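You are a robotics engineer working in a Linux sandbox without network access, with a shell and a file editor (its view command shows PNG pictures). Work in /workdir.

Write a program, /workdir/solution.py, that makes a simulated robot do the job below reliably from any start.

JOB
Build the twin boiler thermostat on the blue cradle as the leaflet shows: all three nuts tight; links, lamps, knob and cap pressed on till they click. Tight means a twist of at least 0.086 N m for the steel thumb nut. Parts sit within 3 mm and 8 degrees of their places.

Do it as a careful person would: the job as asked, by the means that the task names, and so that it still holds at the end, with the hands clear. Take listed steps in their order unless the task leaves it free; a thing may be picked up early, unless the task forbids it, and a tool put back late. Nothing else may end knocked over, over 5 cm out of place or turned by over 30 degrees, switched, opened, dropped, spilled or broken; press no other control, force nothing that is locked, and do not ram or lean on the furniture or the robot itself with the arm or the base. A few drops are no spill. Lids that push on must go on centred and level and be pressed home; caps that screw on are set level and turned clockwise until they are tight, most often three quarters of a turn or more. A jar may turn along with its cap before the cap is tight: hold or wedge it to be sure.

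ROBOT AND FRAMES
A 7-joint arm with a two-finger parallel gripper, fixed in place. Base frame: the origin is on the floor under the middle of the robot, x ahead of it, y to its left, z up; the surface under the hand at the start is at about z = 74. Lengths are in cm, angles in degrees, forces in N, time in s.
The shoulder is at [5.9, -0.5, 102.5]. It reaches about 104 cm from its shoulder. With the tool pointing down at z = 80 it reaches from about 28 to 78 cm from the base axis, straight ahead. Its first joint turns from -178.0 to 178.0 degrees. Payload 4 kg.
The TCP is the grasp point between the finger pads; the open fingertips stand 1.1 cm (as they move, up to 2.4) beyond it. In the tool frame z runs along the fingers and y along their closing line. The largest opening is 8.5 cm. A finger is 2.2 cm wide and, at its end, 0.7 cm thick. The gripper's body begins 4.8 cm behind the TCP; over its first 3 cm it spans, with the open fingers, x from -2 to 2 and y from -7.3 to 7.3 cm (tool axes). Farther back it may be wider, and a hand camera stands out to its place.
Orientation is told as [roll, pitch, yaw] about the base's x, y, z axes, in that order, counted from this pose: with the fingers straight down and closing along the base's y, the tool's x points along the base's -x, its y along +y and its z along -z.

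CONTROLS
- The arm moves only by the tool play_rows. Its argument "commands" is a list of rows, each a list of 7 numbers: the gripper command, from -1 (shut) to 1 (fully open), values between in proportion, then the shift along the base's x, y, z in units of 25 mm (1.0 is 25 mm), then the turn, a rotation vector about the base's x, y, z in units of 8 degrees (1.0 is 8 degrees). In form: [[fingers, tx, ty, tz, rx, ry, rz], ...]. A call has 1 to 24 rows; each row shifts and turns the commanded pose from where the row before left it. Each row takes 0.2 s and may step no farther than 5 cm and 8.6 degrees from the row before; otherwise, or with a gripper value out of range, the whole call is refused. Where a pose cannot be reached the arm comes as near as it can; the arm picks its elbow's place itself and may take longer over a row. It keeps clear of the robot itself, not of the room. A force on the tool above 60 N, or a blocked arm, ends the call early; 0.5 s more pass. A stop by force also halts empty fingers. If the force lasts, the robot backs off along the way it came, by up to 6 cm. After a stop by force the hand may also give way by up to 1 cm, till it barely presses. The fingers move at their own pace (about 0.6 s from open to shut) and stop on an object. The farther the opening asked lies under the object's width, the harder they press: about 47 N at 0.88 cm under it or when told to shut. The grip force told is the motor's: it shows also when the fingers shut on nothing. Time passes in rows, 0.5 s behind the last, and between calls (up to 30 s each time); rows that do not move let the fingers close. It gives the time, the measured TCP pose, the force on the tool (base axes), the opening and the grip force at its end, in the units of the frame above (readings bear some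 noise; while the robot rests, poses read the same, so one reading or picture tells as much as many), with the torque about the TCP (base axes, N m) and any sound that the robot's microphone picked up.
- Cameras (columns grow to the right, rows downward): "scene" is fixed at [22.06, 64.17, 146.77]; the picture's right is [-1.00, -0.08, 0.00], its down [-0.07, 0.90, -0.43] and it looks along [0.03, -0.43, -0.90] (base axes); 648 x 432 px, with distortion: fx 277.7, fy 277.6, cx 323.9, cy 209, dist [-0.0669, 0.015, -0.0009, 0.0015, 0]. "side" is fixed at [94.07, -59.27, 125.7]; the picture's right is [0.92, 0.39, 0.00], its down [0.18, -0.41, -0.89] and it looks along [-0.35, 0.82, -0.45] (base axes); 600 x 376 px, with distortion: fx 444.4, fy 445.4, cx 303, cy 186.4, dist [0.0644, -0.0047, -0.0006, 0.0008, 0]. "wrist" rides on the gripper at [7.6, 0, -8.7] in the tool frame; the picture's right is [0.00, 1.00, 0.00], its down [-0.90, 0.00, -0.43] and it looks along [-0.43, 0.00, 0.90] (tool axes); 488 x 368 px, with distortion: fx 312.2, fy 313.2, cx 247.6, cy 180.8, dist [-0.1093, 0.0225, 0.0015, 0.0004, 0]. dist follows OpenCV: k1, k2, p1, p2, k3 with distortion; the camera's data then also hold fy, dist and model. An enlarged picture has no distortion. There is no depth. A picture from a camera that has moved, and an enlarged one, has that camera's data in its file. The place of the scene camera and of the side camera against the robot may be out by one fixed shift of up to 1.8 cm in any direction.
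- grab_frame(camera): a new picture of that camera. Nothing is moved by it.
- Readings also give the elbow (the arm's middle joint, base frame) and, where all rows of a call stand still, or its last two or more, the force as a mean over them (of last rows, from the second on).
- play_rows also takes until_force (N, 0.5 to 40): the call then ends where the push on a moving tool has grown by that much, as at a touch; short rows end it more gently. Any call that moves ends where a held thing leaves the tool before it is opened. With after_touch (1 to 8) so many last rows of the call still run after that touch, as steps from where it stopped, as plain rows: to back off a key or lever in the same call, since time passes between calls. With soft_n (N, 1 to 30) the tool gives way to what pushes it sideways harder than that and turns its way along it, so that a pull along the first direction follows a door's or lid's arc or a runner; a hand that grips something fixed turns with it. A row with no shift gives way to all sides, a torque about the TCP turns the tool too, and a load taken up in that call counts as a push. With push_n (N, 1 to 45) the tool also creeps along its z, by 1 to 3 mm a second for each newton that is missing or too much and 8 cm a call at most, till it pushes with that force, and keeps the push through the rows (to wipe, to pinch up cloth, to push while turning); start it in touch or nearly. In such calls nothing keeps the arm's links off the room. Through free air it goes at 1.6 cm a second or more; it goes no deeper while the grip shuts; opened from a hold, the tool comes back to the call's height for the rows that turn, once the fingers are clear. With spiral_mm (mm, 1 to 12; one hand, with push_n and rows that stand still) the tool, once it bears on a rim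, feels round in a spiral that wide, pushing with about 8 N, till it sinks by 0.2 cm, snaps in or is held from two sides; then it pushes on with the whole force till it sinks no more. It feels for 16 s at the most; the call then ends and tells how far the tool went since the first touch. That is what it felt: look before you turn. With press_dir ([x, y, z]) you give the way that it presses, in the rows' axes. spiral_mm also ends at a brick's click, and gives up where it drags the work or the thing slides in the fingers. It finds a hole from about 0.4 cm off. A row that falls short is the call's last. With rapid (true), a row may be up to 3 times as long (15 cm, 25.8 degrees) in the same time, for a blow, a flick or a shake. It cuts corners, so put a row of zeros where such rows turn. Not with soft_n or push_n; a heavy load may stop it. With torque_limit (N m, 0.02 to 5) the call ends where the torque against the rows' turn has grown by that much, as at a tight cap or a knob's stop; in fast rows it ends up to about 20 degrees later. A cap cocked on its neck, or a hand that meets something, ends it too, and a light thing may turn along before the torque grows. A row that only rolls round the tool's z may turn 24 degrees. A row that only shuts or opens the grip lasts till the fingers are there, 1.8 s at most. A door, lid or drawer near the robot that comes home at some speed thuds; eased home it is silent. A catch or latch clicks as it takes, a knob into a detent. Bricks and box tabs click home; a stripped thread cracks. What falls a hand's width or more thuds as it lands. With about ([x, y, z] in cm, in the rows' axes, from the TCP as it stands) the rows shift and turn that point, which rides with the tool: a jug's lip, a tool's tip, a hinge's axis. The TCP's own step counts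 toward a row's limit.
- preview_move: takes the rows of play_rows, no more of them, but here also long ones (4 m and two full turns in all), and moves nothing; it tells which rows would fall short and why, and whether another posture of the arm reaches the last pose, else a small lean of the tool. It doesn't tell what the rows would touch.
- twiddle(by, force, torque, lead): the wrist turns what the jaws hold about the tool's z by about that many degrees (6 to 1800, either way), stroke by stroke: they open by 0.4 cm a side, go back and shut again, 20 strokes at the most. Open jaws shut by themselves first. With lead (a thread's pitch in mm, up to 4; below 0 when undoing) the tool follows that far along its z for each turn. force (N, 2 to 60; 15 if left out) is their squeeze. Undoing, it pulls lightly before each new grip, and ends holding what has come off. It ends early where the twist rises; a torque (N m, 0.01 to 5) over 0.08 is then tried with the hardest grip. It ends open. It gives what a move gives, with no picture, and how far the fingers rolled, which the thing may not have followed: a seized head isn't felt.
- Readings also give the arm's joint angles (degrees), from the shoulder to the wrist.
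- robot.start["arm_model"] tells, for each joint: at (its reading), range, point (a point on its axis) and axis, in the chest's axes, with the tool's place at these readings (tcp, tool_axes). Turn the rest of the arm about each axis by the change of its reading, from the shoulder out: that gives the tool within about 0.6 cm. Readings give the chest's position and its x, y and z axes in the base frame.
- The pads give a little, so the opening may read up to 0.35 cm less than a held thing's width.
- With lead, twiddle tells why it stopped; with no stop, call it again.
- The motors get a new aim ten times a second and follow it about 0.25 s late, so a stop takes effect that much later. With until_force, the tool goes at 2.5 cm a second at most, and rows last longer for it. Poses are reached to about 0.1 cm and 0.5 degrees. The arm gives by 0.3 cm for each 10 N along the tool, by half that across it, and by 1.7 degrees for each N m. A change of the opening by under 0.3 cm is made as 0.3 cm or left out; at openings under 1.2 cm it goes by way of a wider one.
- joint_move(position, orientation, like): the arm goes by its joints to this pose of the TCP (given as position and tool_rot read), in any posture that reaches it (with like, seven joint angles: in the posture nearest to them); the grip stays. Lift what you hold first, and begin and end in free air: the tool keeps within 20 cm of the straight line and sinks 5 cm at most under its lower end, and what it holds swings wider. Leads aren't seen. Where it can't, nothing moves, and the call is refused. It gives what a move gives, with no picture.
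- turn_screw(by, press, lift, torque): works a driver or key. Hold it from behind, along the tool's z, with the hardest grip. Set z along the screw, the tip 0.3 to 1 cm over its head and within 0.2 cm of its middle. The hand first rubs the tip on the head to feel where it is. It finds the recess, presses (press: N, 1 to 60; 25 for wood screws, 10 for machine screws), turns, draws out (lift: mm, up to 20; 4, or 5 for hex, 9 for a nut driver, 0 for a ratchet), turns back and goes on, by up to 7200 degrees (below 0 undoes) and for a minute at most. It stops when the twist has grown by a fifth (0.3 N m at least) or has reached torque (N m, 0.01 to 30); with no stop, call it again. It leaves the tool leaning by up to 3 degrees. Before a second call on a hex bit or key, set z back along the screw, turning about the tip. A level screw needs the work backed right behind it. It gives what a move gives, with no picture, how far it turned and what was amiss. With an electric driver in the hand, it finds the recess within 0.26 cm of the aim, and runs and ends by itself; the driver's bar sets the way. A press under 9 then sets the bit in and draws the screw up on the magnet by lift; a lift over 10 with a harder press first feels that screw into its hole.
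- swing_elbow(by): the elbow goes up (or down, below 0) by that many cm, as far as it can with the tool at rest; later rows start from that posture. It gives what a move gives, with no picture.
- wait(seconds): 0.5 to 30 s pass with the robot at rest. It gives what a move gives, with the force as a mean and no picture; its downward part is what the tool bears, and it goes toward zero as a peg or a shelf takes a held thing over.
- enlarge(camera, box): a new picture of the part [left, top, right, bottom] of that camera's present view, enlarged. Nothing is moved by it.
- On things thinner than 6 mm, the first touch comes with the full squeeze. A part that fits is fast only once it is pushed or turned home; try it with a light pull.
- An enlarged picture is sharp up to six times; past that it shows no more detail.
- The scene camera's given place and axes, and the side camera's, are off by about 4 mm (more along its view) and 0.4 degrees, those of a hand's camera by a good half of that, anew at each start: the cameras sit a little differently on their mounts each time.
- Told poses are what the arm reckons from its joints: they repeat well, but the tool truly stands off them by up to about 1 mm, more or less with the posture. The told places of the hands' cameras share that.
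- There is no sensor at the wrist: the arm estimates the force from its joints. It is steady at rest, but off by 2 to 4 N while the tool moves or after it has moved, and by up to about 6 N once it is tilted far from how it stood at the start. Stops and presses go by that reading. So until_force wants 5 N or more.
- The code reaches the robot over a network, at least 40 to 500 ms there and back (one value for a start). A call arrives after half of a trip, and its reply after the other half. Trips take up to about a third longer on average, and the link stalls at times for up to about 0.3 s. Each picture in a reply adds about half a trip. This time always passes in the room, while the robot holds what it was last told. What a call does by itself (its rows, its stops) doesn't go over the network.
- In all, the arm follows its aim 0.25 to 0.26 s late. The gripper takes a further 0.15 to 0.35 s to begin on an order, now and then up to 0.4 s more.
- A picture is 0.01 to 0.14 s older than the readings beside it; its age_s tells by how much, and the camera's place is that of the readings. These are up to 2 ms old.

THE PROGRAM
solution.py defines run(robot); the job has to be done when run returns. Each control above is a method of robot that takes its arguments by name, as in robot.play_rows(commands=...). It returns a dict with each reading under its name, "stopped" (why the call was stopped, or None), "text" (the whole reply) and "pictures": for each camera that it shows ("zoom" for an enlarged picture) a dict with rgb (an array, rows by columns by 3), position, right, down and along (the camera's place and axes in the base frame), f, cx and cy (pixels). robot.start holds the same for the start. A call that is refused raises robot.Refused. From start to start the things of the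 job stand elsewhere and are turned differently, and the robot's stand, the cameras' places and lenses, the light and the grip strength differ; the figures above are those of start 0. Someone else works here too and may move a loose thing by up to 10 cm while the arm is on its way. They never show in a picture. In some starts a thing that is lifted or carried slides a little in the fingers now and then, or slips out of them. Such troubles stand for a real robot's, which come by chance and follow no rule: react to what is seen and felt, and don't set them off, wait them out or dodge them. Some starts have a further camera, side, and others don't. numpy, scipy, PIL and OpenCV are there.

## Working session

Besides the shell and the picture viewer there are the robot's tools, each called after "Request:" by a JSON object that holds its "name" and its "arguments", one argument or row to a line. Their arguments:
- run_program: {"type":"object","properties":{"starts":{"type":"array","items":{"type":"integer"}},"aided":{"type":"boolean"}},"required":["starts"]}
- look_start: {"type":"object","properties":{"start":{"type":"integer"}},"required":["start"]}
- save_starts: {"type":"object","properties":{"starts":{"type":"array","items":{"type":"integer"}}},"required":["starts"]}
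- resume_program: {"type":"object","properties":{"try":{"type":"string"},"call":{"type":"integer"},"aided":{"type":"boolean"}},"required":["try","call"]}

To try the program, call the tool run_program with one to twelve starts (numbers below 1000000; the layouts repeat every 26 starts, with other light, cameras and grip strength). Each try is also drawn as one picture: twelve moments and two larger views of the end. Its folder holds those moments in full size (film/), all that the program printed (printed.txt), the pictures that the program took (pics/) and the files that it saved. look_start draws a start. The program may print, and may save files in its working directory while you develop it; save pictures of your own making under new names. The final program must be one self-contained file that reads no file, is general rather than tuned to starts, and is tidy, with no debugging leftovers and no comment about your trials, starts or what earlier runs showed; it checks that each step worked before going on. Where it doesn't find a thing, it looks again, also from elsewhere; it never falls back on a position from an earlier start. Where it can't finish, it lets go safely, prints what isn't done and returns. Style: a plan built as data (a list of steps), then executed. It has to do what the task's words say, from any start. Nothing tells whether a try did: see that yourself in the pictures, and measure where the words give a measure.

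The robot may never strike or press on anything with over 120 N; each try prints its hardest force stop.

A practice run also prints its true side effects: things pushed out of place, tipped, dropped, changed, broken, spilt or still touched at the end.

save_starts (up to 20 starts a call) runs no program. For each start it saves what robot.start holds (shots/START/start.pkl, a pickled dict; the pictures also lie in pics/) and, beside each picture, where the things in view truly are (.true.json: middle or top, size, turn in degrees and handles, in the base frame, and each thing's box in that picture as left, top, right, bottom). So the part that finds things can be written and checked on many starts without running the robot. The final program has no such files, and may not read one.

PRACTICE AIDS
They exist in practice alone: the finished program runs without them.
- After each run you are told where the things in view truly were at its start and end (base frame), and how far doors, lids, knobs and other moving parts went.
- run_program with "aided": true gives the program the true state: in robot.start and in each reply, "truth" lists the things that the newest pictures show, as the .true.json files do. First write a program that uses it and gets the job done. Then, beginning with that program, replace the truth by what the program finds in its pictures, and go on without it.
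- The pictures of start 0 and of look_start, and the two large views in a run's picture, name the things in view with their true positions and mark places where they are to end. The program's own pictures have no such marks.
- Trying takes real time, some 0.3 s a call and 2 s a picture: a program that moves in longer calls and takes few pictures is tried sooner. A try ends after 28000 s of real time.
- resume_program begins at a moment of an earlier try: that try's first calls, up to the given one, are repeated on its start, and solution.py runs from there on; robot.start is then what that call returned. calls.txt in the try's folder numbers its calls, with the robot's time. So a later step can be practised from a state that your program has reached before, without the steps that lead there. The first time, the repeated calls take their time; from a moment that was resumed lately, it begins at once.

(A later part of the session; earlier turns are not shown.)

```bash
cd /workdir; cat src/a_geometry.py src/b1_parts.py src/b2_kinds.py
```

```text
import functools
import itertools
from collections import namedtuple

import cv2
import numpy as np
from scipy.spatial import ConvexHull
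from scipy.spatial.transform import Rotation

# ---------------------------------------------------------------------------------------------
# Poses (4 x 4 matrices, cm) and shapes (unions of convex solids)
# ---------------------------------------------------------------------------------------------
X, Y, Z = np.eye(3)


def unit(v):
    v = np.asarray(v, float)
    return v / np.maximum(np.linalg.norm(v, axis=-1, keepdims=True), 1e-12)


def norm(v):
    return float(np.linalg.norm(v))


def pose(rot=None, at=(0, 0, 0)):
    T = np.eye(4)
    T[:3, 3] = at
    if rot is not None:
        T[:3, :3] = rot
    return T


def shift(x=0.0, y=0.0, z=0.0):
    return pose(at=(x, y, z))


def turn(axis, degrees):
    return pose(cv2.Rodrigues(unit(axis) * np.radians(degrees))[0])


def inv(T):
    return pose(T[:3, :3].T, -T[:3, :3].T @ T[:3, 3])


def apply(T, points):
    """Points moved by one pose, or by each of many."""
    if T.ndim == 2:
        return np.asarray(points) @ T[:3, :3].T + T[:3, 3]
    return points @ T[..., :3, :3].swapaxes(-1, -2) + T[..., None, :3, 3]


def moved(T, by):
    return pose(T[:3, :3], T[:3, 3] + by)


def distance(A, B):
    return norm(A[:3, 3] - B[:3, 3])


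def turn_between(A, B):
    """The rotation vector (degrees, outer axes) that takes A's orientation to B's."""
    return Rotation.from_matrix(B[:3, :3] @ A[:3, :3].T).as_rotvec(degrees=True)


def stepped(T, steps, axes, pivot):
    """T after each step: a shift along the axes and a rotation vector about them, through the pivot."""
    steps = np.atleast_2d(steps)
    R = Rotation.from_rotvec(steps[:, 3:] @ axes.T, degrees=True).as_matrix()
    poses = np.tile(np.eye(4), (len(steps), 1, 1))
    poses[:, :3, :3] = R @ T[:3, :3]
    poses[:, :3, 3] = R @ (T[:3, 3] - pivot) + pivot + steps[:, :3] @ axes.T
    return poses


def spun(T, rotvec, about):
    """T turned by a rotation vector (degrees, outer axes) about a point."""
    R = cv2.Rodrigues(np.radians(np.asarray(rotvec, float)))[0]
    return pose(R @ T[:3, :3], R @ (T[:3, 3] - about) + about)


def swing(a, b):
    """The smallest rotation vector (degrees) that takes direction a to direction b."""
    axis = np.cross(a, b)
    if norm(axis) < 1e-6 and np.dot(a, b) < 0:
        axis = np.cross(a, X if abs(a[0]) < 0.9 else Y)
    return unit(axis) * angle(a, b)


def angle(a, b):
    return float(np.degrees(np.arccos(np.clip(np.dot(unit(a), unit(b)), -1, 1))))


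def heading(v):
    return float(np.degrees(np.arctan2(v[1], v[0])))


def wrap(degrees, period=360.0):
    return (degrees + period / 2) % period - period / 2


class Solid:
    """A convex solid lofted through rings of points, each counter-clockwise about the loft.

    A bevelled solid has a core, whose edges run along the middle of the bevels.
    """

    def __init__(self, colour, rings, core=None):
        self.colour, self.core = colour, core
        self.rings = rings = np.asarray(rings, float)
        after = np.roll(rings, -1, axis=1)
        sides = unit(np.cross((after - rings)[:-1] + (after - rings)[1:],
                              np.diff(rings + after, axis=0)))
        cap = np.broadcast_to(unit(np.cross(rings[0], after[0]).sum(0)), rings[:1].shape)
        faces = np.concatenate([-cap, sides, cap])
        self.edges = np.concatenate([
            np.stack([rings, after, faces[:-1], faces[1:]], 2).reshape(-1, 4, 3),
            np.stack([rings[:-1], rings[1:], np.roll(sides, 1, axis=1), sides], 2).reshape(-1, 4, 3)])
        self.points = rings.reshape(-1, 3)
        normals = np.concatenate([-cap[0, :1], cap[0, :1], sides.reshape(-1, 3)])
        self.planes = np.c_[normals, (normals @ self.points.T).max(1)]

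    def placed(self, T):
        return Solid(self.colour, apply(T, self.rings), self.core and self.core.placed(T))


def block(colour, xs, ys, zs, bevel=0.0):
    """A box; a single number stands for a range that is symmetric about zero."""
    (x0, x1), (y0, y1), (z0, z1) = [sorted(r) if np.ndim(r) else (-r, r) for r in (xs, ys, zs)]

    def ring(z, inset, cut=0.0):
        a, b, c, d = x0 + inset, x1 - inset, y0 + inset, y1 - inset
        if not cut:
            return [(a, c, z), (b, c, z), (b, d, z), (a, d, z)]
        return [(a + cut, c, z), (b - cut, c, z), (b, c + cut, z), (b, d - cut, z),
                (b - cut, d, z), (a + cut, d, z), (a, d - cut, z), (a, c + cut, z)]

    core = Solid(colour, [ring(z0 + bevel / 2, bevel / 2), ring(z1 - bevel / 2, bevel / 2)])
    if not bevel:
        return core
    return Solid(colour, [ring(z0, bevel, 0.002), ring(z0 + bevel, 0, bevel),
                          ring(z1 - bevel, 0, bevel), ring(z1, bevel, 0.002)], core)


def circle(radius, z, at=(0, 0), sides=20, phase=0.0):
    """A round outline, or with 12 sides or fewer a polygon with its corners on that radius."""
    t = np.arange(sides) * 2 * np.pi / sides + np.radians(phase)
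    if sides > 12:
        radius = radius * (1 + (np.pi / sides) ** 2 / 3)
    return np.c_[at[0] + radius * np.cos(t), at[1] + radius * np.sin(t), np.full(sides, z)]


def rod(colour, profile, at=(0, 0), sides=20, phase=0.0):
    """A solid of revolution about z from (radius, z) pairs."""
    return Solid(colour, [circle(r, z, at, sides, phase) for r, z in profile])


def mark(outline, normal=Z):
    """The edges of a hole or a print on a face."""
    outline = np.asarray(outline, float)
    normals = np.broadcast_to(np.asarray(normal, float), outline.shape)
    return np.stack([outline, np.roll(outline, -1, axis=0), normals, normals], 1)


class Shape:
    """Solids, with the edges that a camera can see and the planes that bound them."""

    def __init__(self, solids, marks=(), faint=()):
        self.solids = list(solids) + list(faint)
        groups = [(s.edges, 1.0, 0.0 if s.core else 1.0) for s in solids]
        groups += [(s.core.edges, 0.0, 0.3) for s in solids if s.core] + [(m, 0.0, 1.0) for m in marks]
        self.edges = np.concatenate([g[0] for g in groups])
        self.rim_weight, self.face_weight = (
            np.concatenate([np.full(len(g[0]), g[k]) for g in groups]) for k in (1, 2))
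        bend = (self.edges[:, 2] * self.edges[:, 3]).sum(1)
        self.face_weight[(bend > np.cos(np.radians(52))) & (self.rim_weight > 0)] = 0
        self.planes = np.concatenate([s.planes for s in self.solids]).astype(np.float32)
        self.first_plane = np.cumsum([0] + [len(s.planes) for s in self.solids[:-1]])
        self.points = np.concatenate([s.points for s in self.solids])
        self.low, self.high = self.points.min(0), self.points.max(0)
        self.middle = (self.low + self.high) / 2
        self.radius = np.linalg.norm(self.points - self.middle, axis=1).max()

    def skin(self):
        """Points spread over the outer surface, with their normals and colours."""
        hulls = [ConvexHull(s.points) for s in self.solids]
        corners = np.concatenate([h.points[h.simplices] for h in hulls])
        normals = np.concatenate([h.equations[:, :3] for h in hulls])
        colours = np.concatenate([[s.colour] * len(h.simplices) for s, h in zip(self.solids, hulls)])
        areas = np.linalg.norm(np.cross(corners[:, 1] - corners[:, 0], corners[:, 2] - corners[:, 0]), axis=1)
        for colour in set(colours):
            areas[colours == colour] /= np.sqrt(areas[colours == colour].sum())
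        dice = np.random.default_rng(0)
        k = dice.choice(len(areas), 1200, p=areas / areas.sum())
        points = np.einsum("nc,nci->ni", dice.dirichlet([1, 1, 1], len(k)), corners[k])
        outer = self.distance(points + 0.01 * normals[k]) > 0
        return points[outer], normals[k][outer], colours[k][outer]

    def wire(self):
        """Points along all edges, close enough together to show where the shape meets another."""
        a, b = self.edges[:, 0], self.edges[:, 1]
        counts = (np.linalg.norm(b - a, axis=1) / 0.3).astype(int) + 1
        points = np.concatenate([np.linspace(p, q, n + 1) for p, q, n in zip(a, b, counts)])
        return points[np.unique((points / 0.15).round(), axis=0, return_index=True)[1]]

    def hides(self, T, points, eye, skin=0.02):
        """Which points are hidden from the eye by this shape at pose T."""
        back = inv(T)
        points, eye = apply(back, points), apply(back, eye)
        rays = eye - points
        share = np.clip(((self.middle - points) * rays).sum(1) / (rays * rays).sum(1), 0, 1)
        near = np.linalg.norm(points + share[:, None] * rays - self.middle, axis=1) < self.radius
        hidden = np.zeros(len(points), bool)
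        if near.any():
            room = self.planes[:, 3:] - skin - self.planes[:, :3] @ points[near].T.astype(np.float32)
            rate = self.planes[:, :3] @ rays[near].T.astype(np.float32)
            cross = room / np.where(rate == 0, 1e-9, rate)
            enter = np.maximum.reduceat(np.where(rate < 0, cross, 0), self.first_plane)
            leave = np.minimum.reduceat(np.where(rate >= 0, cross, 1), self.first_plane)
            hidden[near] = (np.maximum(enter, 0) < np.minimum(leave, 1)).any(0)
        return hidden

    def distance(self, points):
        """The distance of points (own frame) from the surface; near corners it comes out less."""
        beyond = self.planes[:, :3] @ points.T.astype(np.float32) - self.planes[:, 3:]
        return np.maximum.reduceat(beyond, self.first_plane).min(0)


def gap(one, other, far=1.0):
    """The room between two (shape, pose) pairs, up to far."""
    if norm(apply(one[1], one[0].middle) - apply(other[1], other[0].middle)) < one[0].radius + other[0].radius + far:
        for (a, A), (b, B) in ((one, other), (other, one)):
            T = inv(B) @ A
            corners = apply(T, a.points)
            if (corners.min(0) > b.high + far).any() or (corners.max(0) < b.low - far).any():
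                break
            points = apply(T, a.wire)
            points = points[((points > b.low - far) & (points < b.high + far)).all(1)]
            far = min(far, b.distance(points).min()) if len(points) else far
    return float(far)


def spaced(points, apart, most):
    """The indices of the first points that lie that far apart."""
    kept, free = [], np.ones(len(points), bool)
    while free.any() and len(kept) < most:
        kept.append(int(free.argmax()))
        free &= np.linalg.norm(points - points[kept[-1]], axis=1) > apart
    return kept
# ---------------------------------------------------------------------------------------------
# The things on the bench and the hand. x runs along the cradle, z up from a thing's seat.
# ---------------------------------------------------------------------------------------------
TABLE = 74.0
BOTH = (-1, 1)
CORNERS = list(itertools.product(BOTH, BOTH))


def loft(colour, sections):
    """A solid through rectangles, given with rising z as (z, x range, y range)."""
    return Solid(colour, [block(colour, xs, ys, (z, z + 1)).rings[0] for z, xs, ys in sections])


def fingertip(opening):
    """How far the fingertips stand beyond the TCP."""
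    return np.sqrt(5.75 ** 2 - (opening / 2 - 0.57) ** 2) - 3.37


def pads(opening):
    tip = fingertip(opening)
    arc = [(0.61 + 0.49 * np.cos(a), tip - 0.49 + 0.49 * np.sin(a)) for a in np.radians(range(0, 91, 30))]
    face = [(-1.1, tip - 3.75)] + [(-x, z) for x, z in arc] + arc[::-1] + [(1.1, tip - 3.75)]
    pad = Solid("dark", [[(x, opening / 2 + y, z) for x, z in face] for y in (0.02, 0.68)])
    return [pad, pad.placed(turn(Z, 180))]


def fingers(opening):
    """The fingers behind their pads, and the palm."""
    tip, gap = fingertip(opening), opening / 2
    crank = np.radians(33.3) - np.arcsin((gap - 0.57) / 5.75)
    knee, knee_z = 3.76 + 3.17 * np.cos(crank), 3.17 * np.sin(crank) - 8.39
    finger = [loft("black", [(tip - 4.9, 1.1, (gap + 0.2, gap + 3.1)), (tip - 0.65, 0.75, (gap + 0.6, gap + 1.3))]),
              loft("black", [(-9.5, 1.95, (0.7, knee - 0.5)), (knee_z, 1.95, (0.7, knee)),
                             (tip - 3.9, 1.45, (gap + 0.15, gap + 2.7))])]
    palm = loft("black", [(-10.4, 1.95, 4.2), (-7.2, 1.95, 4.2), (-4.85, 1.9, 1.8)])
    return finger + [s.placed(turn(Z, 180)) for s in finger] + [palm]


WRIST = [rod("black", [(4.5, -35), (4.5, -14), (4.0, -10.2)], sides=10),
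         block("black", (-5.4, -2.9), 1.7, (-12.3, -8.4)), block("white", (0, 8), 4.6, (-17.2, -13.4)),
         loft("black", [(-13.0, (3, 8), 1.0), (-10.3, (6.2, 10.0), 2.4), (-8.2, (7.7, 8.9), 2.4)])]


@functools.lru_cache(maxsize=None)
def hand_shape(opening, with_pads=True, with_wrist=True):
    return Shape(fingers(opening) + pads(opening) * with_pads + WRIST * with_wrist)


def cradle_shape():
    solids = [block("blue", 12.02, 4.04, (0, 0.8), 0.12)]
    for s in BOTH:
        solids += [block("blue", (8.0 * s, 9.25 * s), 3.0, (0.7, 5.48)),
                   block("white", (6.68 * s, 10.87 * s), 3.55, (5.43, 6.2))]
    for s, t in CORNERS:
        solids += [block("black", (10.3 * s, 10.86 * s), (1.57 * t, 3.56 * t), (6.18, 6.88)),
                   block("black", (8.94 * s, 10.4 * s), (2.98 * t, 3.56 * t), (6.18, 6.88))]
    return Shape(solids)


def rack_shape():
    walls = [block("wood", (x - 0.5, x + 0.5), 2.885, (0.4, 5.1)) for x in (-13.9, 0, 13.9)]
    holes = [(-12, 0.51), (-8, 0.51), (-3.6, 0.66), (0.8, 0.66), (5.8, 0.36), (11.6, 0.36)]
    return Shape([block("wood", 14.4, 2.885, (5.0, 6.18)), block("wood", 14.76, 3.55, (0, 0.5))],
                 [mark(circle(r, 6.18, (x, 0))) for x, r in holes], walls)


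def tray_shape():
    return Shape([block("red", 14.43, 9.93, (0, 0.4))]
                 + [block("red", 14.43, (9.08 * s, 9.93 * s), (0.3, 1.35)) for s in BOTH]
                 + [block("red", (13.6 * s, 14.43 * s), 9.93, (0.3, 1.35)) for s in BOTH])


def leaflet_shape():
    return Shape([block("white", 20.9, (0, 0.3), (0, 30.0)).placed(turn(X, -30)),
                  block("white", 20.9, (0.2, 19.0), (0, 0.2))])


def stud(x, radius, shoulder, top):
    return [rod("steel", [(radius, 0.9), (radius, shoulder)], (x, 0), 16),
            rod("steel", [(0.247, shoulder - 0.1), (0.247, top - 0.148), (0.153, top)], (x, 0), 16)]


def plate_shape():
    low = [block("dark", (x * s - 0.12, x * s + 0.12), 1.5, (0.9, 2.2)) for x in (1.03, 4.77) for s in BOTH]
    for s, t in CORNERS:
        low += [block("dark", (6.54 * s, 8.54 * s), (1.35 * t, 2.11 * t), (0.9, 1.48)),
                block("dark", (8.835 * s, 9.635 * s), (1.24 * t, 1.86 * t), (0.9, 2.4))]
    return Shape([block("dark", 10.17, 2.888, (0, 0.972))] + stud(0, 0.357, 4.4, 6.105)
                 + stud(-5.71, 0.4, 6.2, 7.4) + stud(5.71, 0.4, 6.2, 7.4),
                 [mark(circle(0.683, 0.972, (2.9 * s, 0))) for s in BOTH], low)


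def sleeve_shape():
    return Shape([rod("brass", [(0.5, 0), (0.59, 0.12), (0.59, 5.3)]),
                  rod("brass", [(0.993, 5.2), (0.993, 6.04), (0.948, 6.08)], sides=6)],
                 [mark(circle(0.507, 6.08, sides=6))])


def gland_shape():
    round_parts = [rod("black", [(0.56, -0.656), (0.693, -0.506), (0.693, 0)]),
                   rod("black", [(1.158, 0), (1.158, 0.955)], sides=6, phase=30),
                   rod("black", [(0.885, 0.5), (0.885, 1.9), (0.45, 2.05)])]
    return Shape([block("black", 0.148, 1.49, (0, 2.0), 0.05)]
                 + [s.placed(shift(z=1) @ turn(Y, 90)) for s in round_parts])


def terminal_shape():
    pins = [rod("brass", [(0.2, 1.0), (0.2, 2.49), (0.11, 2.6)], (0, 0.7 * s), 14) for s in BOTH]
    ports = [mark(apply(shift(0.708 * s, y, 0.99) @ turn(Y, 90), circle(0.25, 0, sides=14)), s * X)
             for s in BOTH for y in (-1.1, 0, 1.1)]
    return Shape([block("white", 0.708, 1.806, (0, 1.8), 0.1)] + pins,
                 ports + [mark(circle(0.186, 1.8, (0, 1.5 * s), 14)) for s in BOTH])


def thermostat_shape(colour, stem):
    return Shape([block(colour, 1.7, 2.1, (0, 2.2), 0.11), block("steel", 1.5, 2.15, (2.2, 2.6), 0.04),
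                  rod("copper", [(0.18, -4.95), (0.295, -4.8), (0.295, 0.1)], sides=16)] + stem)


def hood_shape():
    holes = [(-8.2, 0.51), (-5.7, 0.29), (-2.9, 0.38), (2.9, 0.568), (5.7, 0.29), (8.2, 0.51)]
    label = [(-3.9, -2.9, 1.7), (3.9, -2.9, 1.7), (3.9, -2.9, 3.87), (-3.9, -2.9, 3.87)]
    rings = [rod(colour, [(1.14, 5.58), (1.14, 5.602)], (x, 0)) for colour, x in (("green", -8.2), ("red", 8.2))]
    return Shape([block("white", 10.2, 2.9, (0, 5.6))] + rings,
                 [mark(circle(r, 5.602, (x, 0))) for x, r in holes] + [mark(label, -Y)])


def lamp_shape(colour):
    return Shape([rod(colour, [(0.747, 0.33), (0.747, 1.19), (0.502, 1.44)]), rod("steel", [(0.75, 0), (0.75, 0.33)]),
                  rod("black", [(0.385, -1.07), (0.486, -0.97), (0.486, 0.1)])], [mark(circle(0.502, 1.44))])


def link_shape():
    seams = [mark([(0.54 * s, -1.3, 0.913), (0.54 * s, 1.3, 0.913)], s * X)[:1] for s in BOTH]
    return Shape([loft("orange", [(0, 0.54, 1.3), (1.47, 0.54, 1.3), (1.53, 0.48, 1.24)])], seams)


SHAPES = {
    "cradle": cradle_shape(), "rack": rack_shape(), "tray": tray_shape(), "leaflet": leaflet_shape(),
    "plate": plate_shape(), "sleeve": sleeve_shape(), "gland": gland_shape(), "terminal": terminal_shape(),
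    "link": link_shape(),
    "control": thermostat_shape("pink", [rod("brass", [(0.5, 2), (0.5, 3.42), (0.44, 3.48)]),
                                         rod("brass", [(0.3, 2), (0.3, 5.93), (0.2, 6.05)], sides=16)]),
    "limiter": thermostat_shape("cream", [rod("steel", [(0.5, 2), (0.5, 5.4), (0.44, 5.46)]),
                                          rod("red", [(0.224, 5), (0.224, 5.93)], sides=14)]),
    "bar": Shape([block("brown", 4.4, 1.0, (0, 0.79))],
                 [mark(circle(r, z, (x, 0)), s * Z) for x, r in ((-2.9, 0.574), (0, 0.293), (2.9, 0.574))
                  for z, s in ((0, -1), (0.79, 1))]),
    "nut": Shape([rod("steel", [(0.71, 0), (0.765, 0.06), (0.765, 0.98)])],
                 [mark(circle(0.28, 0.98, sides=14)), mark(circle(0.28, 0, sides=14), -Z)]),
    "hood": hood_shape(), "green lamp": lamp_shape("green"), "red lamp": lamp_shape("red"),
    "knob": Shape([rod("navy", [(1.8, 0), (1.8, 0.247)], sides=28), rod("navy", [(1.19, 0.1), (1.19, 1.77), (1.0, 1.93)]),
                   rod("white", [(0.805, 1.91), (0.805, 1.932)])]),
    "cap": Shape([rod("black", [(0.887, 0), (0.887, 1.66), (0.678, 1.88)])], [mark(circle(0.678, 1.88))]),
}


# A pinch closes along an axis of the thing, at that width, on a face or a line. The face is the
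# ranges of x, y and z that the pads may touch. Without an axis it closes from any side.
Pinch = namedtuple("Pinch", "axis width face")


def pinch(axis, width, xs=0.0, ys=0.0, zs=0.0):
    return Pinch(axis, width, np.array([r if np.ndim(r) else (-r, r) for r in (xs, ys, zs)], float))


def thermostat_pinches(stem):
    return [pinch(Y, 4.25, xs=1.5, zs=(0.2, 2.6)), pinch(X, 3.4, ys=1.9, zs=(0.2, 2.1)), stem]


# The fold is how often a thing looks the same in a turn about its z; a round thing has 0.
# Decks are the heights on it at which other things may lie. A dial is round, but keeps its turn.
Kind = namedtuple("Kind", "count fold pinches decks dial", defaults=[(), (), False])
KINDS = {
    "cradle": Kind(1, 2, decks=[0.8, 6.2]), "tray": Kind(1, 2, decks=[0.4]), "rack": Kind(1, 1, decks=[6.18]),
    "leaflet": Kind(1, 1),
    "hood": Kind(1, 1, [pinch(Y, 5.8, xs=10, zs=(0, 5.6))], [5.6]),
    "plate": Kind(1, 2, [pinch(Y, 5.78, xs=10, zs=(0, 0.97))], [0.97]),
    "control": Kind(1, 2, thermostat_pinches(pinch(None, 0.6, zs=(3.5, 5.9)))),
    "limiter": Kind(1, 2, thermostat_pinches(pinch(None, 1.0, zs=(2.6, 5.4)))),
    "bar": Kind(1, 2, [pinch(Y, 2.0, xs=4.4, zs=(0, 0.79))]),
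    "sleeve": Kind(2, 6, [pinch(Y, 1.72, xs=0.5, zs=(5.2, 6.05)), pinch(None, 1.18, zs=(0.2, 5.2))]),
    "knob": Kind(1, 0, [pinch(None, 2.38, zs=(0.25, 1.77))], dial=True),
    "link": Kind(2, 2, [pinch(Y, 2.6, xs=0.55, zs=(0, 1.47)), pinch(X, 1.11, ys=1.3, zs=(0, 1.47))]),
    "terminal": Kind(2, 2, [pinch(Y, 3.61, xs=0.6, zs=(0.1, 1.7)), pinch(X, 1.42, ys=1.7, zs=(0.1, 1.7))]),
    "gland": Kind(2, 1, [pinch(Y, 2.98, xs=0.15, zs=(0, 2.0)), pinch(X, 2.7, (0.7, 0.7), 0.4, (0.6, 1.4))]),
    "green lamp": Kind(1, 0, [pinch(None, 1.49, zs=(0.1, 1.19))]),
    "red lamp": Kind(1, 0, [pinch(None, 1.49, zs=(0.1, 1.19))]),
    "cap": Kind(1, 0, [pinch(None, 1.77, zs=(0, 1.66))]),
    "nut": Kind(3, 0, [pinch(None, 1.58, zs=(0.04, 0.94))]),
}
RACK_HOLES = {"green lamp": [(-12, 6.18)], "red lamp": [(-8, 6.18)], "sleeve": [(-3.6, 0.98), (0.8, 0.98)],
              "control": [(5.8, 6.18), (11.6, 6.18)], "limiter": [(5.8, 6.18), (11.6, 6.18)]}


class Thing:
    def __init__(self, name, at):
        self.name, self.kind, self.shape, self.pose = name, KINDS[name], SHAPES[name], at
        self.built_in, self.examined, self.shunned = False, False, []

    @property
    def middle(self):
        return apply(self.pose, self.shape.middle)


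def bodies(things, without=()):
    return [(thing.shape, thing.pose) for thing in things if thing not in without]


@functools.lru_cache(maxsize=None)
def mass_centre(name):
    solids = SHAPES[name].solids
    return np.average([s.points.mean(0) for s in solids], 0, [ConvexHull(s.points).volume for s in solids])


Rest = namedtuple("Rest", "pose steadiness")


@functools.lru_cache(maxsize=None)
def rests(name):
    """The ways a thing lies on a level top, each with the angle by which it must lean to fall."""
    kind, hull, centre = KINDS[name], ConvexHull(SHAPES[name].points), mass_centre(name)
    found = []
    for plane in sorted(hull.equations, key=lambda plane: plane[2]):
        up = -plane[:3]
        twins = [apply(turn(Z, 360 * k / (kind.fold or 72)), up) for k in range(kind.fold or 72)]
        if any(np.max(np.dot(twins, rest.pose[2, :3])) > 0.985 for rest in found):
            continue
        T = shift(z=-plane[3]) @ spun(np.eye(4), swing(up, Z), np.zeros(3))
        points, (x, y, z) = apply(T, hull.points), apply(T, centre)
        foot = points[points[:, 2] < 0.03, :2].astype(np.float32)
        steadiness = np.degrees(np.arctan2(cv2.pointPolygonTest(cv2.convexHull(foot), (x, y), True), z))
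        if steadiness > 5:
            found.append(Rest(T, steadiness))
    return found if kind.pinches else found[:1]


@functools.lru_cache(maxsize=None)
def twins(name):
    """The turns about its z that make no difference to a thing."""
    count = 1 if KINDS[name].dial else KINDS[name].fold or 24
    return np.array([turn(Z, 360 * k / count) for k in range(count)])


def like(name, T, model):
    """Of the poses that look like T, the one that is turned most like the model."""
    fold, x = KINDS[name].fold, T[:3, :3].T @ model[:3, :2]
    spin = heading([x[0, 0] + x[1, 1], x[1, 0] - x[0, 1]])
    return T @ turn(Z, spin - wrap(spin, 360 / fold) if fold else spin)


def lowest(shape, T):
    return apply(T, shape.points)[:, 2].min()


def levelled(name, T, things):
    """T laid exactly as the thing rests, if it nearly lies so on the bench or on another thing."""
    shape = SHAPES[name]
    middle = apply(T, shape.middle)
    ups = [apply(turn(Z, a), up) for up in [Z] + [rest.pose[2, :3] for rest in rests(name)]
           for a in np.arange(0, 360, 360 / (KINDS[name].fold or 360))]
    up = T[:3, :3] @ max(ups, key=lambda up: up @ T[2, :3])
    flat = spun(T, swing(up, Z), middle)
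    for dock in (t.pose @ shift(x, 0, z) for t in things if t.name == "rack" for x, z in RACK_HOLES.get(name, ())):
        if distance(dock, T) < 1 and T[2, 2] > 0.997:
            return moved(flat, (dock[2, 3] - flat[2, 3]) * Z)
    levels = [TABLE] + [t.pose[2, 3] + z for t in things for z in t.kind.decks
                        if (np.abs(apply(inv(t.pose), middle)) < t.shape.high)[:2].all()]
    drops = [z - level for level in levels for z in (lowest(shape, flat), flat[2, 3])[:1 + (flat[2, 2] > 0.999)]]
    drop = min(drops, key=abs)
    return moved(flat, -drop * Z) if abs(drop) < 0.3 and angle(up, Z) < 2 + 3 / shape.radius else None
```

```bash
cd /workdir; cat src/c1_vision.py src/c2_finding.py
```

```text
# ---------------------------------------------------------------------------------------------
# Pictures, and fitting shapes to their edges
# ---------------------------------------------------------------------------------------------
# A colour runs from a pale to a deep tint, each the logarithm of red and of blue over green,
# and has a range of log brightness.
COLOURS = {
    "bench": ((-0.1, -0.17), (-0.25, -0.3), 3.7, 5.2), "blue": ((-0.15, 0.15), (-0.55, 0.45), 3.5, 5.1),
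    "navy": ((-0.03, 0.27), (-0.55, 0.8), 3.7, 5.3), "red": ((0.6, -0.14), (1.4, -0.35), 3.9, 5.1),
    "wood": ((0.25, -0.36), (0.38, -0.6), 3.8, 5.3), "white": ((0, 0), (0.05, -0.05), 4.7, 5.6),
    "steel": ((0, 0), (0.1, -0.03), 4.3, 5.6), "dark": ((-0.02, -0.02), (0.02, 0), 3.5, 4.9),
    "black": ((0.03, -0.03), (0.35, -0.08), 2.5, 4.2), "brass": ((0.06, -0.45), (0.2, -1.2), 3.6, 5.4),
    "copper": ((0.25, -0.33), (0.5, -0.6), 3.9, 5.2), "pink": ((0.28, 0.03), (0.58, 0.12), 4.1, 5.3),
    "cream": ((0.04, -0.17), (0.1, -0.3), 4.5, 5.5), "brown": ((0.22, -0.18), (0.55, -0.38), 3.9, 5.0),
    "orange": ((0.48, -0.52), (0.85, -1.2), 4.0, 5.2), "green": ((-0.45, -0.38), (-1.1, -0.8), 4.3, 5.4),
}
USUAL_BENCH = (-0.17, -0.26)


def tones(rgb):
    red, green, blue = np.moveaxis(np.log(rgb + np.float32(8)), -1, 0)
    return np.stack([red - green, blue - green, (red + green + blue) / 3], -1)


def colour_cast(rgb):
    """How far the bench's green is off its usual tone."""
    pixels = tones(rgb).reshape(-1, 3)
    off = pixels[pixels[:, 2] > 4.2, :2] - USUAL_BENCH
    near = np.linalg.norm(off, axis=1) < 0.15
    return np.median(off[near], axis=0) if near.sum() > 1000 else np.zeros(2)


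class Sight:
    """A picture without distortion, with the pose of its camera (right, down, along)."""

    def __init__(self, picture, camera, cover=(), cast=(0, 0)):
        self.rgb = picture["rgb"]
        self.tones = tones(cv2.GaussianBlur(self.rgb.astype(np.float32), (0, 0), 0.7)) - np.float32([*cast, 0])
        self.f, self.centre = picture["f"], np.array([picture["cx"], picture["cy"]])
        self.size = np.array(self.rgb.shape[1::-1])
        self.camera, self.cover = camera, list(cover)
        self.matrix = np.array([[self.f, 0, picture["cx"]], [0, self.f, picture["cy"]], [0, 0, 1]]) @ inv(camera)[:3]
        self.layers = {}
        self.open = np.ones(self.rgb.shape[:2], bool)
        for shape, T in self.cover:
            self.open &= ~grown(silhouette(self, shape.solids, T), 3)
        self.unexplained = self.open.astype(np.float32)

    @property
    def eye(self):
        return self.camera[:3, 3]

    def depth(self, points):
        return (np.asarray(points) - self.eye) @ self.camera[:3, 2]

    def project(self, points):
        points = np.asarray(points)
        if not points.size:
            return points[..., :2]
        return cv2.perspectiveTransform(points.reshape(1, -1, 3), self.matrix).reshape(*points.shape[:-1], 2)

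    def shows(self, points, border=2):
        pixels = self.project(points)
        return ((pixels >= border) & (pixels < self.size - 1 - border)).all(-1)

    def rays(self, pixels):
        flat = (np.asarray(pixels, float) - self.centre) / self.f
        return np.concatenate([flat, np.ones_like(flat[..., :1])], -1) @ self.camera[:3, :3].T

    def on_level(self, pixels, z):
        rays = self.rays(pixels)
        return self.eye + rays * ((z - self.eye[2]) / np.minimum(rays[..., 2], -1e-3))[..., None]

    def likeness(self, colour):
        """How like that colour each pixel is, from 0 to 1."""
        if colour not in self.layers:
            pale, deep, darkest, brightest = map(np.float32, COLOURS[colour])
            tint, light = self.tones[..., :2] - pale, self.tones[..., 2]
            nearest = (tint @ (deep - pale) / norm(deep - pale) ** 2).clip(0, 1)[..., None] * (deep - pale)
            slack = 0.04 + 0.09 * np.linalg.norm(pale + nearest, axis=-1)
            misfit = ((tint - nearest) ** 2).sum(-1) / slack ** 2 + ((light - light.clip(darkest, brightest)) / 0.15) ** 2
            glare = (light > 5.35) * (colour in ("brass", "copper", "cream"))
            self.layers[colour] = np.maximum(1 / (1 + (misfit / 3) ** 3), 0.55 * glare).astype(np.float32)
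        return self.layers[colour]

    def read(self, layer, points):
        """A layer's values where rows of points show; zero outside the picture."""
        return cv2.remap(layer, self.project(points.astype(np.float32)), None, cv2.INTER_LINEAR)

    def evidence(self, colour):
        """What speaks for (above 0) or against something new of that colour at each pixel."""
        return self.unexplained * (self.likeness(colour) - np.float32(0.35))

    def gradients(self, level):
        """Colour gradients as (cos, sin) of the doubled angle times the squared strength."""
        if level not in self.layers:
            image = self.rgb.astype(np.float32)
            for _ in range(level):
                image = cv2.pyrDown(image)
            image = cv2.GaussianBlur(image, (0, 0), 0.6 if level else 1.0)
            scale = 1 / np.sqrt(cv2.GaussianBlur(image, (0, 0), 4) + 15)
            gx, gy = (cv2.Scharr(image, -1, *d) * scale / 32 for d in ((1, 0), (0, 1)))
            self.layers[level] = np.dstack([(gx * gx - gy * gy).sum(2), 2 * (gx * gy).sum(2)])
        return self.layers[level]

    def edge_strength(self, pixels, normals, level):
        """The strength (0 to 1) of an edge across each normal, at rows of pixels, one for each normal."""
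        found = cv2.remap(self.gradients(level), (pixels / 2 ** level).astype(np.float32), None, cv2.INTER_LINEAR)
        nx, ny = normals.T.astype(np.float32)
        across = found[..., 0] * (nx * nx - ny * ny) + found[..., 1] * (2 * nx * ny)
        strength = np.sqrt(np.maximum(2 * across - np.hypot(found[..., 0], found[..., 1]), 0))
        return strength / (strength + 0.35)

    def nearest_edges(self, pixels, normals, width, level):
        """The offset (pixels) along each normal of the likeliest edge, and its strength."""
        steps = np.arange(-int(2 * width) - 1, int(2 * width) + 2)
        line = self.edge_strength(pixels + 2 ** level * steps[:, None, None] * normals, normals, level).T
        left, mid, right, steps = line[:, :-2], line[:, 1:-1], line[:, 2:], steps[1:-1]
        worth = np.where((mid >= left) & (mid > right), mid * np.exp(-0.5 * (steps / width) ** 2), 0)
        rows, best = np.arange(len(mid)), worth.argmax(1)
        left, mid, right = left[rows, best], mid[rows, best], right[rows, best]
        fine = np.clip(0.5 * (left - right) / np.minimum(left - 2 * mid + right, -1e-6), -0.5, 0.5)
        return (steps[best] + fine) * 2 ** level, np.where(worth[rows, best] > 0, mid, 0)


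def unhidden(points, sight, others):
    seen = sight.shows(points)
    for shape, T in list(others) + sight.cover:
        if seen.any():
            seen[seen] = ~shape.hides(T, points[seen], sight.eye)
    return seen


Outline = namedtuple("Outline", "points pixels normals slopes weight")


def outline(shape, T, sight, others=(), count=500):
    """Points on the visible edges; slopes tell how a point's shift moves it along its normal."""
    a, b, n1, n2 = shape.edges.transpose(1, 0, 2)
    to_eye = apply(inv(T), sight.eye) - a
    front1, front2 = (n1 * to_eye).sum(1) > 0, (n2 * to_eye).sum(1) > 0
    weight = np.where(front1 != front2, shape.rim_weight, shape.face_weight * front1)
    edge = np.flatnonzero(weight)
    a, b = apply(T, a[edge]), apply(T, b[edge])
    span = sight.project(b) - sight.project(a)
    length = np.minimum(np.linalg.norm(span, axis=1), 3000)
    ends = np.cumsum(length)
    marks = np.arange(1.0, ends[-1], np.clip(ends[-1] / (2 * count), 2.5, 12))
    k = np.searchsorted(ends, marks)
    share = 1 - (ends[k] - marks) / length[k]
    points = a[k] + share[:, None] * (b - a)[k]
    seen = unhidden(points, sight, [(shape, T)] + list(others))
    k, points = k[seen], points[seen]
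    pixels, normals = sight.project(points), unit(span[k]) @ [[0, 1], [-1, 0]]
    slopes = np.c_[sight.f * normals, -(normals * (pixels - sight.centre)).sum(1)]
    slopes = slopes @ sight.camera[:3, :3].T / sight.depth(points)[:, None]
    return Outline(points, pixels, normals, slopes, weight[edge[k]])


def surface(shape, T, sight, others=()):
    """Points (own frame) spread over what shows of a shape, and their colours; also the share that shows."""
    points, normals, colours = shape.skin
    facing = (unit(apply(inv(T), sight.eye) - points) * normals).sum(1) * (0.7 + 0.3 * normals @ T[2, :3])
    facing = facing > np.arange(len(points)) % 10 / 10 + 0.05
    points, colours = points[facing], colours[facing]
    seen = unhidden(apply(T, points), sight, [(shape, T)] + list(others))
    return points[seen], colours[seen], seen.mean()


def colour_match(sight, points, colours):
    """The sum of the likenesses, for each row of points."""
    return sum(sight.read(sight.likeness(c), points[:, colours == c]).sum(1) for c in set(colours))


# How far a pose may be off: shifts (cm) along the axes, then turns (degrees) about them.
Leeway = namedtuple("Leeway", "sigma axes", defaults=[np.eye(3)])
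Fit = namedtuple("Fit", "pose quality support shown information")


def search_pose(shape, T, sights, leeway, others=(), rounds=5):
    """Finds the pose roughly, by drawing poses and narrowing in on those that match best."""
    dice, sigma, pivot = np.random.default_rng(1), np.array(leeway.sigma, float), apply(T, shape.middle)
    mean, spread = np.zeros(6), np.eye(6)
    for _ in range(rounds):
        now = stepped(T, mean * sigma, leeway.axes, pivot)[0]
        views = [(s, outline(shape, now, s, others, 150), *surface(shape, now, s, others)[:2]) for s in sights]
        views = [view for view in views if len(view[1].points) > 5 and len(view[2]) > 5]
        if not views:
            break
        for _ in range(2):
            draws = dice.multivariate_normal(mean, spread, 200)
            poses = stepped(T, draws * sigma, leeway.axes, pivot)
            edges, colour = 0, 0
            for sight, rim, points, colours in views:
                pixels = sight.project(apply(poses @ inv(now), rim.points))
                blur = min(np.median(pixels.std(0)) / 2, np.ptp(rim.pixels, axis=0).min() / 12)
                level = int(np.log2(np.clip(blur, 1, 8)))
                edges += sight.edge_strength(pixels, rim.normals, level) @ rim.weight
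                colour += colour_match(sight, apply(poses, points), colours)
            worth = (edges / sum(v[1].weight.sum() for v in views) + colour / sum(len(v[2]) for v in views)
                     - 0.004 * (draws ** 2).sum(1))
            best = draws[np.argsort(-worth)[:20]]
            spread = 0.7 * (best - mean).T @ (best - mean) / len(best) + 0.15 * spread
            mean = best.mean(0)
    return stepped(T, mean * sigma, leeway.axes, pivot)[0]


def fit_pose(shape, T, sights, leeway, others=(), start=None):
    """Settles the pose on the nearest edges, within the leeway about T; it may start from elsewhere."""
    pivot, prior = apply(T, shape.middle), np.diag(1 / np.array(leeway.sigma, float) ** 2)
    now, information = T if start is None else start, np.zeros((6, 6))
    for width in (4, 3, 2, 2, 1.5):
        rows = []
        middle = apply(now, shape.middle)
        for sight in sights:
            rim = outline(shape, now, sight, others)
            if len(rim.points) > 5:
                scale = sight.f / sight.depth(middle)
                level = int(width * scale > 150)
                offsets, strength = sight.nearest_edges(rim.pixels, rim.normals, width, level)
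                blur = np.hypot(0.3 * width * 2 ** level, 0.008 * scale)
                slopes = np.c_[rim.slopes @ leeway.axes,
                               np.radians(np.cross(rim.points - middle, rim.slopes)) @ leeway.axes]
                rows.append(np.c_[slopes / blur, offsets / blur, strength, rim.weight])
        if not rows:
            return Fit(T, 0.0, 0.0, 0.0, information)
        slopes, (offsets, strength, weight) = np.vstack(rows)[:, :6], np.vstack(rows)[:, 6:].T
        gone = np.r_[(middle - pivot) @ leeway.axes, turn_between(T, now) @ leeway.axes]
        trust = strength ** 2 * weight * min(1, 60 / weight.sum())
        step = np.zeros(6)
        for _ in range(5):
            weighted = slopes.T * trust / (1 + ((offsets - slopes @ step) / 1.5) ** 2) ** 2
            information = weighted @ slopes
            step = np.linalg.solve(information + prior, weighted @ offsets - prior @ gone)
        now = stepped(now, step, leeway.axes, middle)[0]
    support = weight @ (np.minimum(strength / 0.5, 1) / (1 + ((offsets - slopes @ step) / 2) ** 4)) / weight.sum()
    faces = [(s, *surface(shape, now, s, others)) for s in sights]
    colour = sum(np.sum(colour_match(s, apply(now, p)[None], c)) for s, p, c, _ in faces)
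    colour /= max(sum(len(face[1]) for face in faces), 1)
    return Fit(now, float(np.sqrt(support * colour)), support, max(face[3] for face in faces), information)


def find_pose(shape, T, sights, leeway, others=()):
    return fit_pose(shape, T, sights, leeway, others, search_pose(shape, T, sights, leeway, others))


def camera_error(shots):
    """The hand camera's true pose in its told frame, from where pictures show the open pads."""
    sights = [Sight(picture, inv(tool) @ camera_pose(picture)) for picture, tool in shots]
    seen = find_pose(Shape(pads(OPEN)), np.eye(4), sights, Leeway([0.25, 0.25, 0.3, 0.1, 0.03, 0.15]))
    return inv(sights[0].camera) @ inv(seen.pose) @ sights[0].camera


# ---------------------------------------------------------------------------------------------
# Finding things in a set of pictures
# ---------------------------------------------------------------------------------------------
FOUND = 0.33
BENCH_SIDE = 42
LYING = ("control", "limiter", "sleeve")


def silhouette(sight, solids, T):
    mask = np.zeros(sight.size[::-1], np.uint8)
    for solid in solids:
        points = apply(T, solid.points)
        if sight.depth(points).min() > 0.5:
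            cv2.fillConvexPoly(mask, cv2.convexHull(sight.project(points).round().astype(np.int32)), 1)
    return mask


def grown(mask, pixels):
    return cv2.dilate(mask, np.ones((2 * pixels + 1,) * 2, np.uint8)) > 0


def fringe(sight, thing):
    """By how many pixels a thing's outline may be off."""
    return int(np.clip(0.12 * sight.f / max(sight.depth(thing.middle), 5), 2, 8))


def strike_off(sight, thing):
    """Marks the pixels that a thing accounts for."""
    for colour in {solid.colour for solid in thing.shape.solids}:
        mask = silhouette(sight, [s for s in thing.shape.solids if s.colour == colour], thing.pose)
        if mask.any():
            mask = grown(mask, fringe(sight, thing))
            sight.unexplained[mask & (sight.likeness(colour) > 0.3) if thing.kind.decks else mask] = 0


@functools.lru_cache(maxsize=None)
def plan_view(name, k):
    """A resting thing from above, about the middle of its main colour: pose, points, colours and a ring round it."""
    shape, T = SHAPES[name], rests(name)[k].pose
    points, normals, colours = shape.skin
    eye = np.array([3.0, -8.0, 45.0])
    points = apply(T, points)
    share = (colours[:, None] == colours).mean(1)
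    seen = (unit(eye - points) * (normals @ T[:3, :3].T)).sum(1) * share / share.max() > np.arange(len(points)) % 20 / 20
    seen = np.flatnonzero(seen & ~shape.hides(T, points, eye) & (points[:, 2] < 12))[:50]
    points, colours = points[seen], colours[seen]
    main = shape.solids[0].colour if shape.solids[0].colour in colours else colours[0]
    anchor = points[colours == main].mean(0) * [1, 1, 0]
    corners = apply(T, shape.points)
    corners = corners[corners[:, 2] < 12]
    corners = corners[cv2.convexHull(corners[:, :2].astype(np.float32), returnPoints=False).ravel()]
    corners = np.vstack([corners, corners[:1]])
    way = np.r_[0, np.linalg.norm(np.diff(corners[:, :2], axis=0), axis=1).cumsum()]
    ring = np.array([np.interp(np.linspace(0, way[-1], 30, endpoint=False), way, c) for c in corners.T]).T
    ring += unit(np.cross(np.roll(ring, -1, axis=0) - np.roll(ring, 1, axis=0), Z)) * (0.3 + 0.04 * shape.radius)
    return moved(T, -anchor), points - anchor, colours, main, ring[~shape.hides(T, ring, eye)] - anchor


def spots(sights, colour, z, size, step):
    """Places at height z where the pictures show patches of a colour that are about that size."""
    found = []
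    for sight in sights:
        blur = 0.5 * size * sight.f / (sight.eye[2] - z)
        patches = cv2.blur(sight.likeness(colour) * sight.unexplained, (int(3 * blur) + 1,) * 2)
        skip = int(blur / 4) + 1
        found.append(sight.on_level(np.argwhere(patches[::skip, ::skip] > 0.25)[:, ::-1] * skip, z))
    found = np.concatenate(found)
    found = found[np.unique((found[:, :2] / step).round() @ [1, 1e4], return_index=True)[1]]
    return found[np.abs(np.linalg.norm((found - SHOULDER)[:, :2], axis=1) - 65) < 40][:30000]


def hunches(name, sights, things, fallen, near):
    """Rough poses at which the pictures show a thing's colours: a few for each of the likeliest places."""
    shape, kind = SHAPES[name], KINDS[name]
    decks = [(TABLE, None)] + [(t.pose[2, 3] + z, t) for t in things for z in t.kind.decks if kind.pinches]
    poses, scores = [], []
    for k in range(len(rests(name)) if fallen else 2 if name in LYING else 1):
        rest, points, colours, main, ring = plan_view(name, k)
        key, step = points[colours == main], max(0.25, shape.radius / 10)

        layers = [{c: s.evidence(c) for c in {*colours}} for s in sights]

        def score(seeds, yaw):
            inside, outside = (np.float32(seeds)[:, None] + np.float32(apply(turn(Z, yaw), p)) for p in (points, ring))
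            total, views = np.zeros(len(seeds)), np.ones(len(seeds))
            for s, layer in zip(sights, layers):
                k = s.shows(seeds, -s.f * shape.radius / 40)
                if k.any():
                    total[k] += sum(s.read(layer[c], inside[k][:, colours == c]).sum(1) for c in layer) / len(points)
                    total[k] -= s.read(layer[main], outside[k]).clip(0).mean(1)
                    views[k] += s.read(s.unexplained, inside[k]).mean(1)
            return total / np.sqrt(views)

        seeds = []
        for level, deck in decks:
            found = spots(sights, main, level + key[:, 2].mean(), key[:, :2].std(0).min(), step) * [1, 1, 0] + level * Z
            seeds.append(found if deck is None else found[deck.shape.distance(apply(inv(deck.pose), found)) < 0.2])
        seeds = np.concatenate(seeds)
        for t in things if kind.pinches else ():
            seeds = seeds[t.shape.distance(apply(inv(t.pose), seeds + 0.15 * Z)) > 0]
        seeds = seeds if near is None else seeds[np.linalg.norm((seeds - near)[:, :2], axis=1) < shape.radius + 1]
        period = 360 if abs(rest[2, 2]) < 0.99 or not kind.pinches else 360 / kind.fold if kind.fold else 1
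        yaws = [yaw for yaw in np.arange(0, period, 8 if shape.radius > 8 else 20)
                if len(seeds) and (kind.pinches or abs(wrap(yaw + 90 - BENCH_SIDE)) < 70)]
        if len(seeds) > 400:
            seeds = seeds[np.argsort(-np.maximum.reduce([score(seeds, yaw) for yaw in yaws[::2]]))[:400]]
        for yaw in yaws:
            worth = score(seeds, yaw)
            for i in np.argsort(-worth)[:40]:
                if worth[i] > -0.05:
                    poses.append(moved(turn(Z, yaw) @ rest, seeds[i]))
                    scores.append(worth[i])
    poses = np.array([poses[i] for i in np.argsort(scores)[::-1]]).reshape(-1, 4, 4)
    places = apply(poses, shape.middle[None])[:, 0] / min(shape.radius, 6)
    looks = np.c_[poses[:, :3, 2], poses[:, 2, :2] ** 2, poses[:, :3, 0] * (kind.fold == 1)]
    chosen = []
    for i, most in zip(spaced(places, 0.9, 4), (7, 2, 2, 1)):
        here = np.linalg.norm(places - places[i], axis=1) < 0.45
        chosen += list(poses[here][spaced(looks[here], 0.7, most)])
    docked = [rack.pose @ shift(x, 0, z) @ turn(Z, yaw) for rack in things if rack.name == "rack"
              for x, z in RACK_HOLES.get(name, ()) for yaw in (range(0, 360 // kind.fold, 45) if kind.fold else [0])]
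    return chosen + [T for T in docked if any(
        s.read(s.evidence(shape.solids[0].colour), apply(T, shape.skin[0])[None]).clip(0).mean() > 0.02 for s in sights)]


def best_views(shape, T, sights, most=3):
    """The sharpest pictures of a thing, one from each place."""
    points = apply(T, shape.skin[0][:60])[None]
    worth = [s.read(s.open.astype(np.float32), points).mean() ** 2 * s.f / s.depth(points[0]).mean() for s in sights]
    ranked = [sights[i] for i in np.argsort(worth)[::-1] if worth[i] > 0.1 * max(worth)]
    return [ranked[i] for i in spaced(np.array([s.eye for s in ranked]), 1, most)]


def standing_out(thing, sights):
    """Near 1 where a thing covers something new, and has the bench or known things all round it."""
    inside, around = [], []
    for sight in sights:
        mask = silhouette(sight, thing.shape.solids, thing.pose)
        core, near, far = (grown(mask, k * fringe(sight, thing)) for k in range(3))
        inside.append(sight.unexplained[core & sight.open])
        around.append(np.maximum(sight.likeness("bench"), 1 - sight.unexplained)[far & ~near & sight.open])
    inside, around = np.concatenate(inside), np.concatenate(around)
    return float(np.sqrt(inside.mean() * around.mean())) if len(inside) and len(around) else 0.0


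def find(name, sights, things, fallen=False, near=None):
    """The best matches for a kind of thing among what the known things leave unexplained."""
    shape, kind = SHAPES[name], KINDS[name]
    reach, lean = 0.3 + shape.radius / 10, 6 if name in LYING[:2] else 1.0 if kind.pinches else 0.1
    widest = [s for s in sights if not any(o.f < s.f and norm(o.eye - s.eye) < 1 for o in sights)]
    matches = []
    for T in hunches(name, widest, things, fallen, near):
        views = best_views(shape, T, sights)
        leeway = Leeway([reach, reach, 0.15 + lean / 12, lean, lean, 12 if kind.fold or T[2, 2] < 0.9 else 0.01])
        fit = find_pose(shape, T, views, leeway, bodies(things))
        if fit.quality > 0.2:
            matches.append(fit._replace(quality=fit.quality * standing_out(Thing(name, fit.pose), views)))
    return sorted(matches, key=lambda fit: -fit.quality)
```

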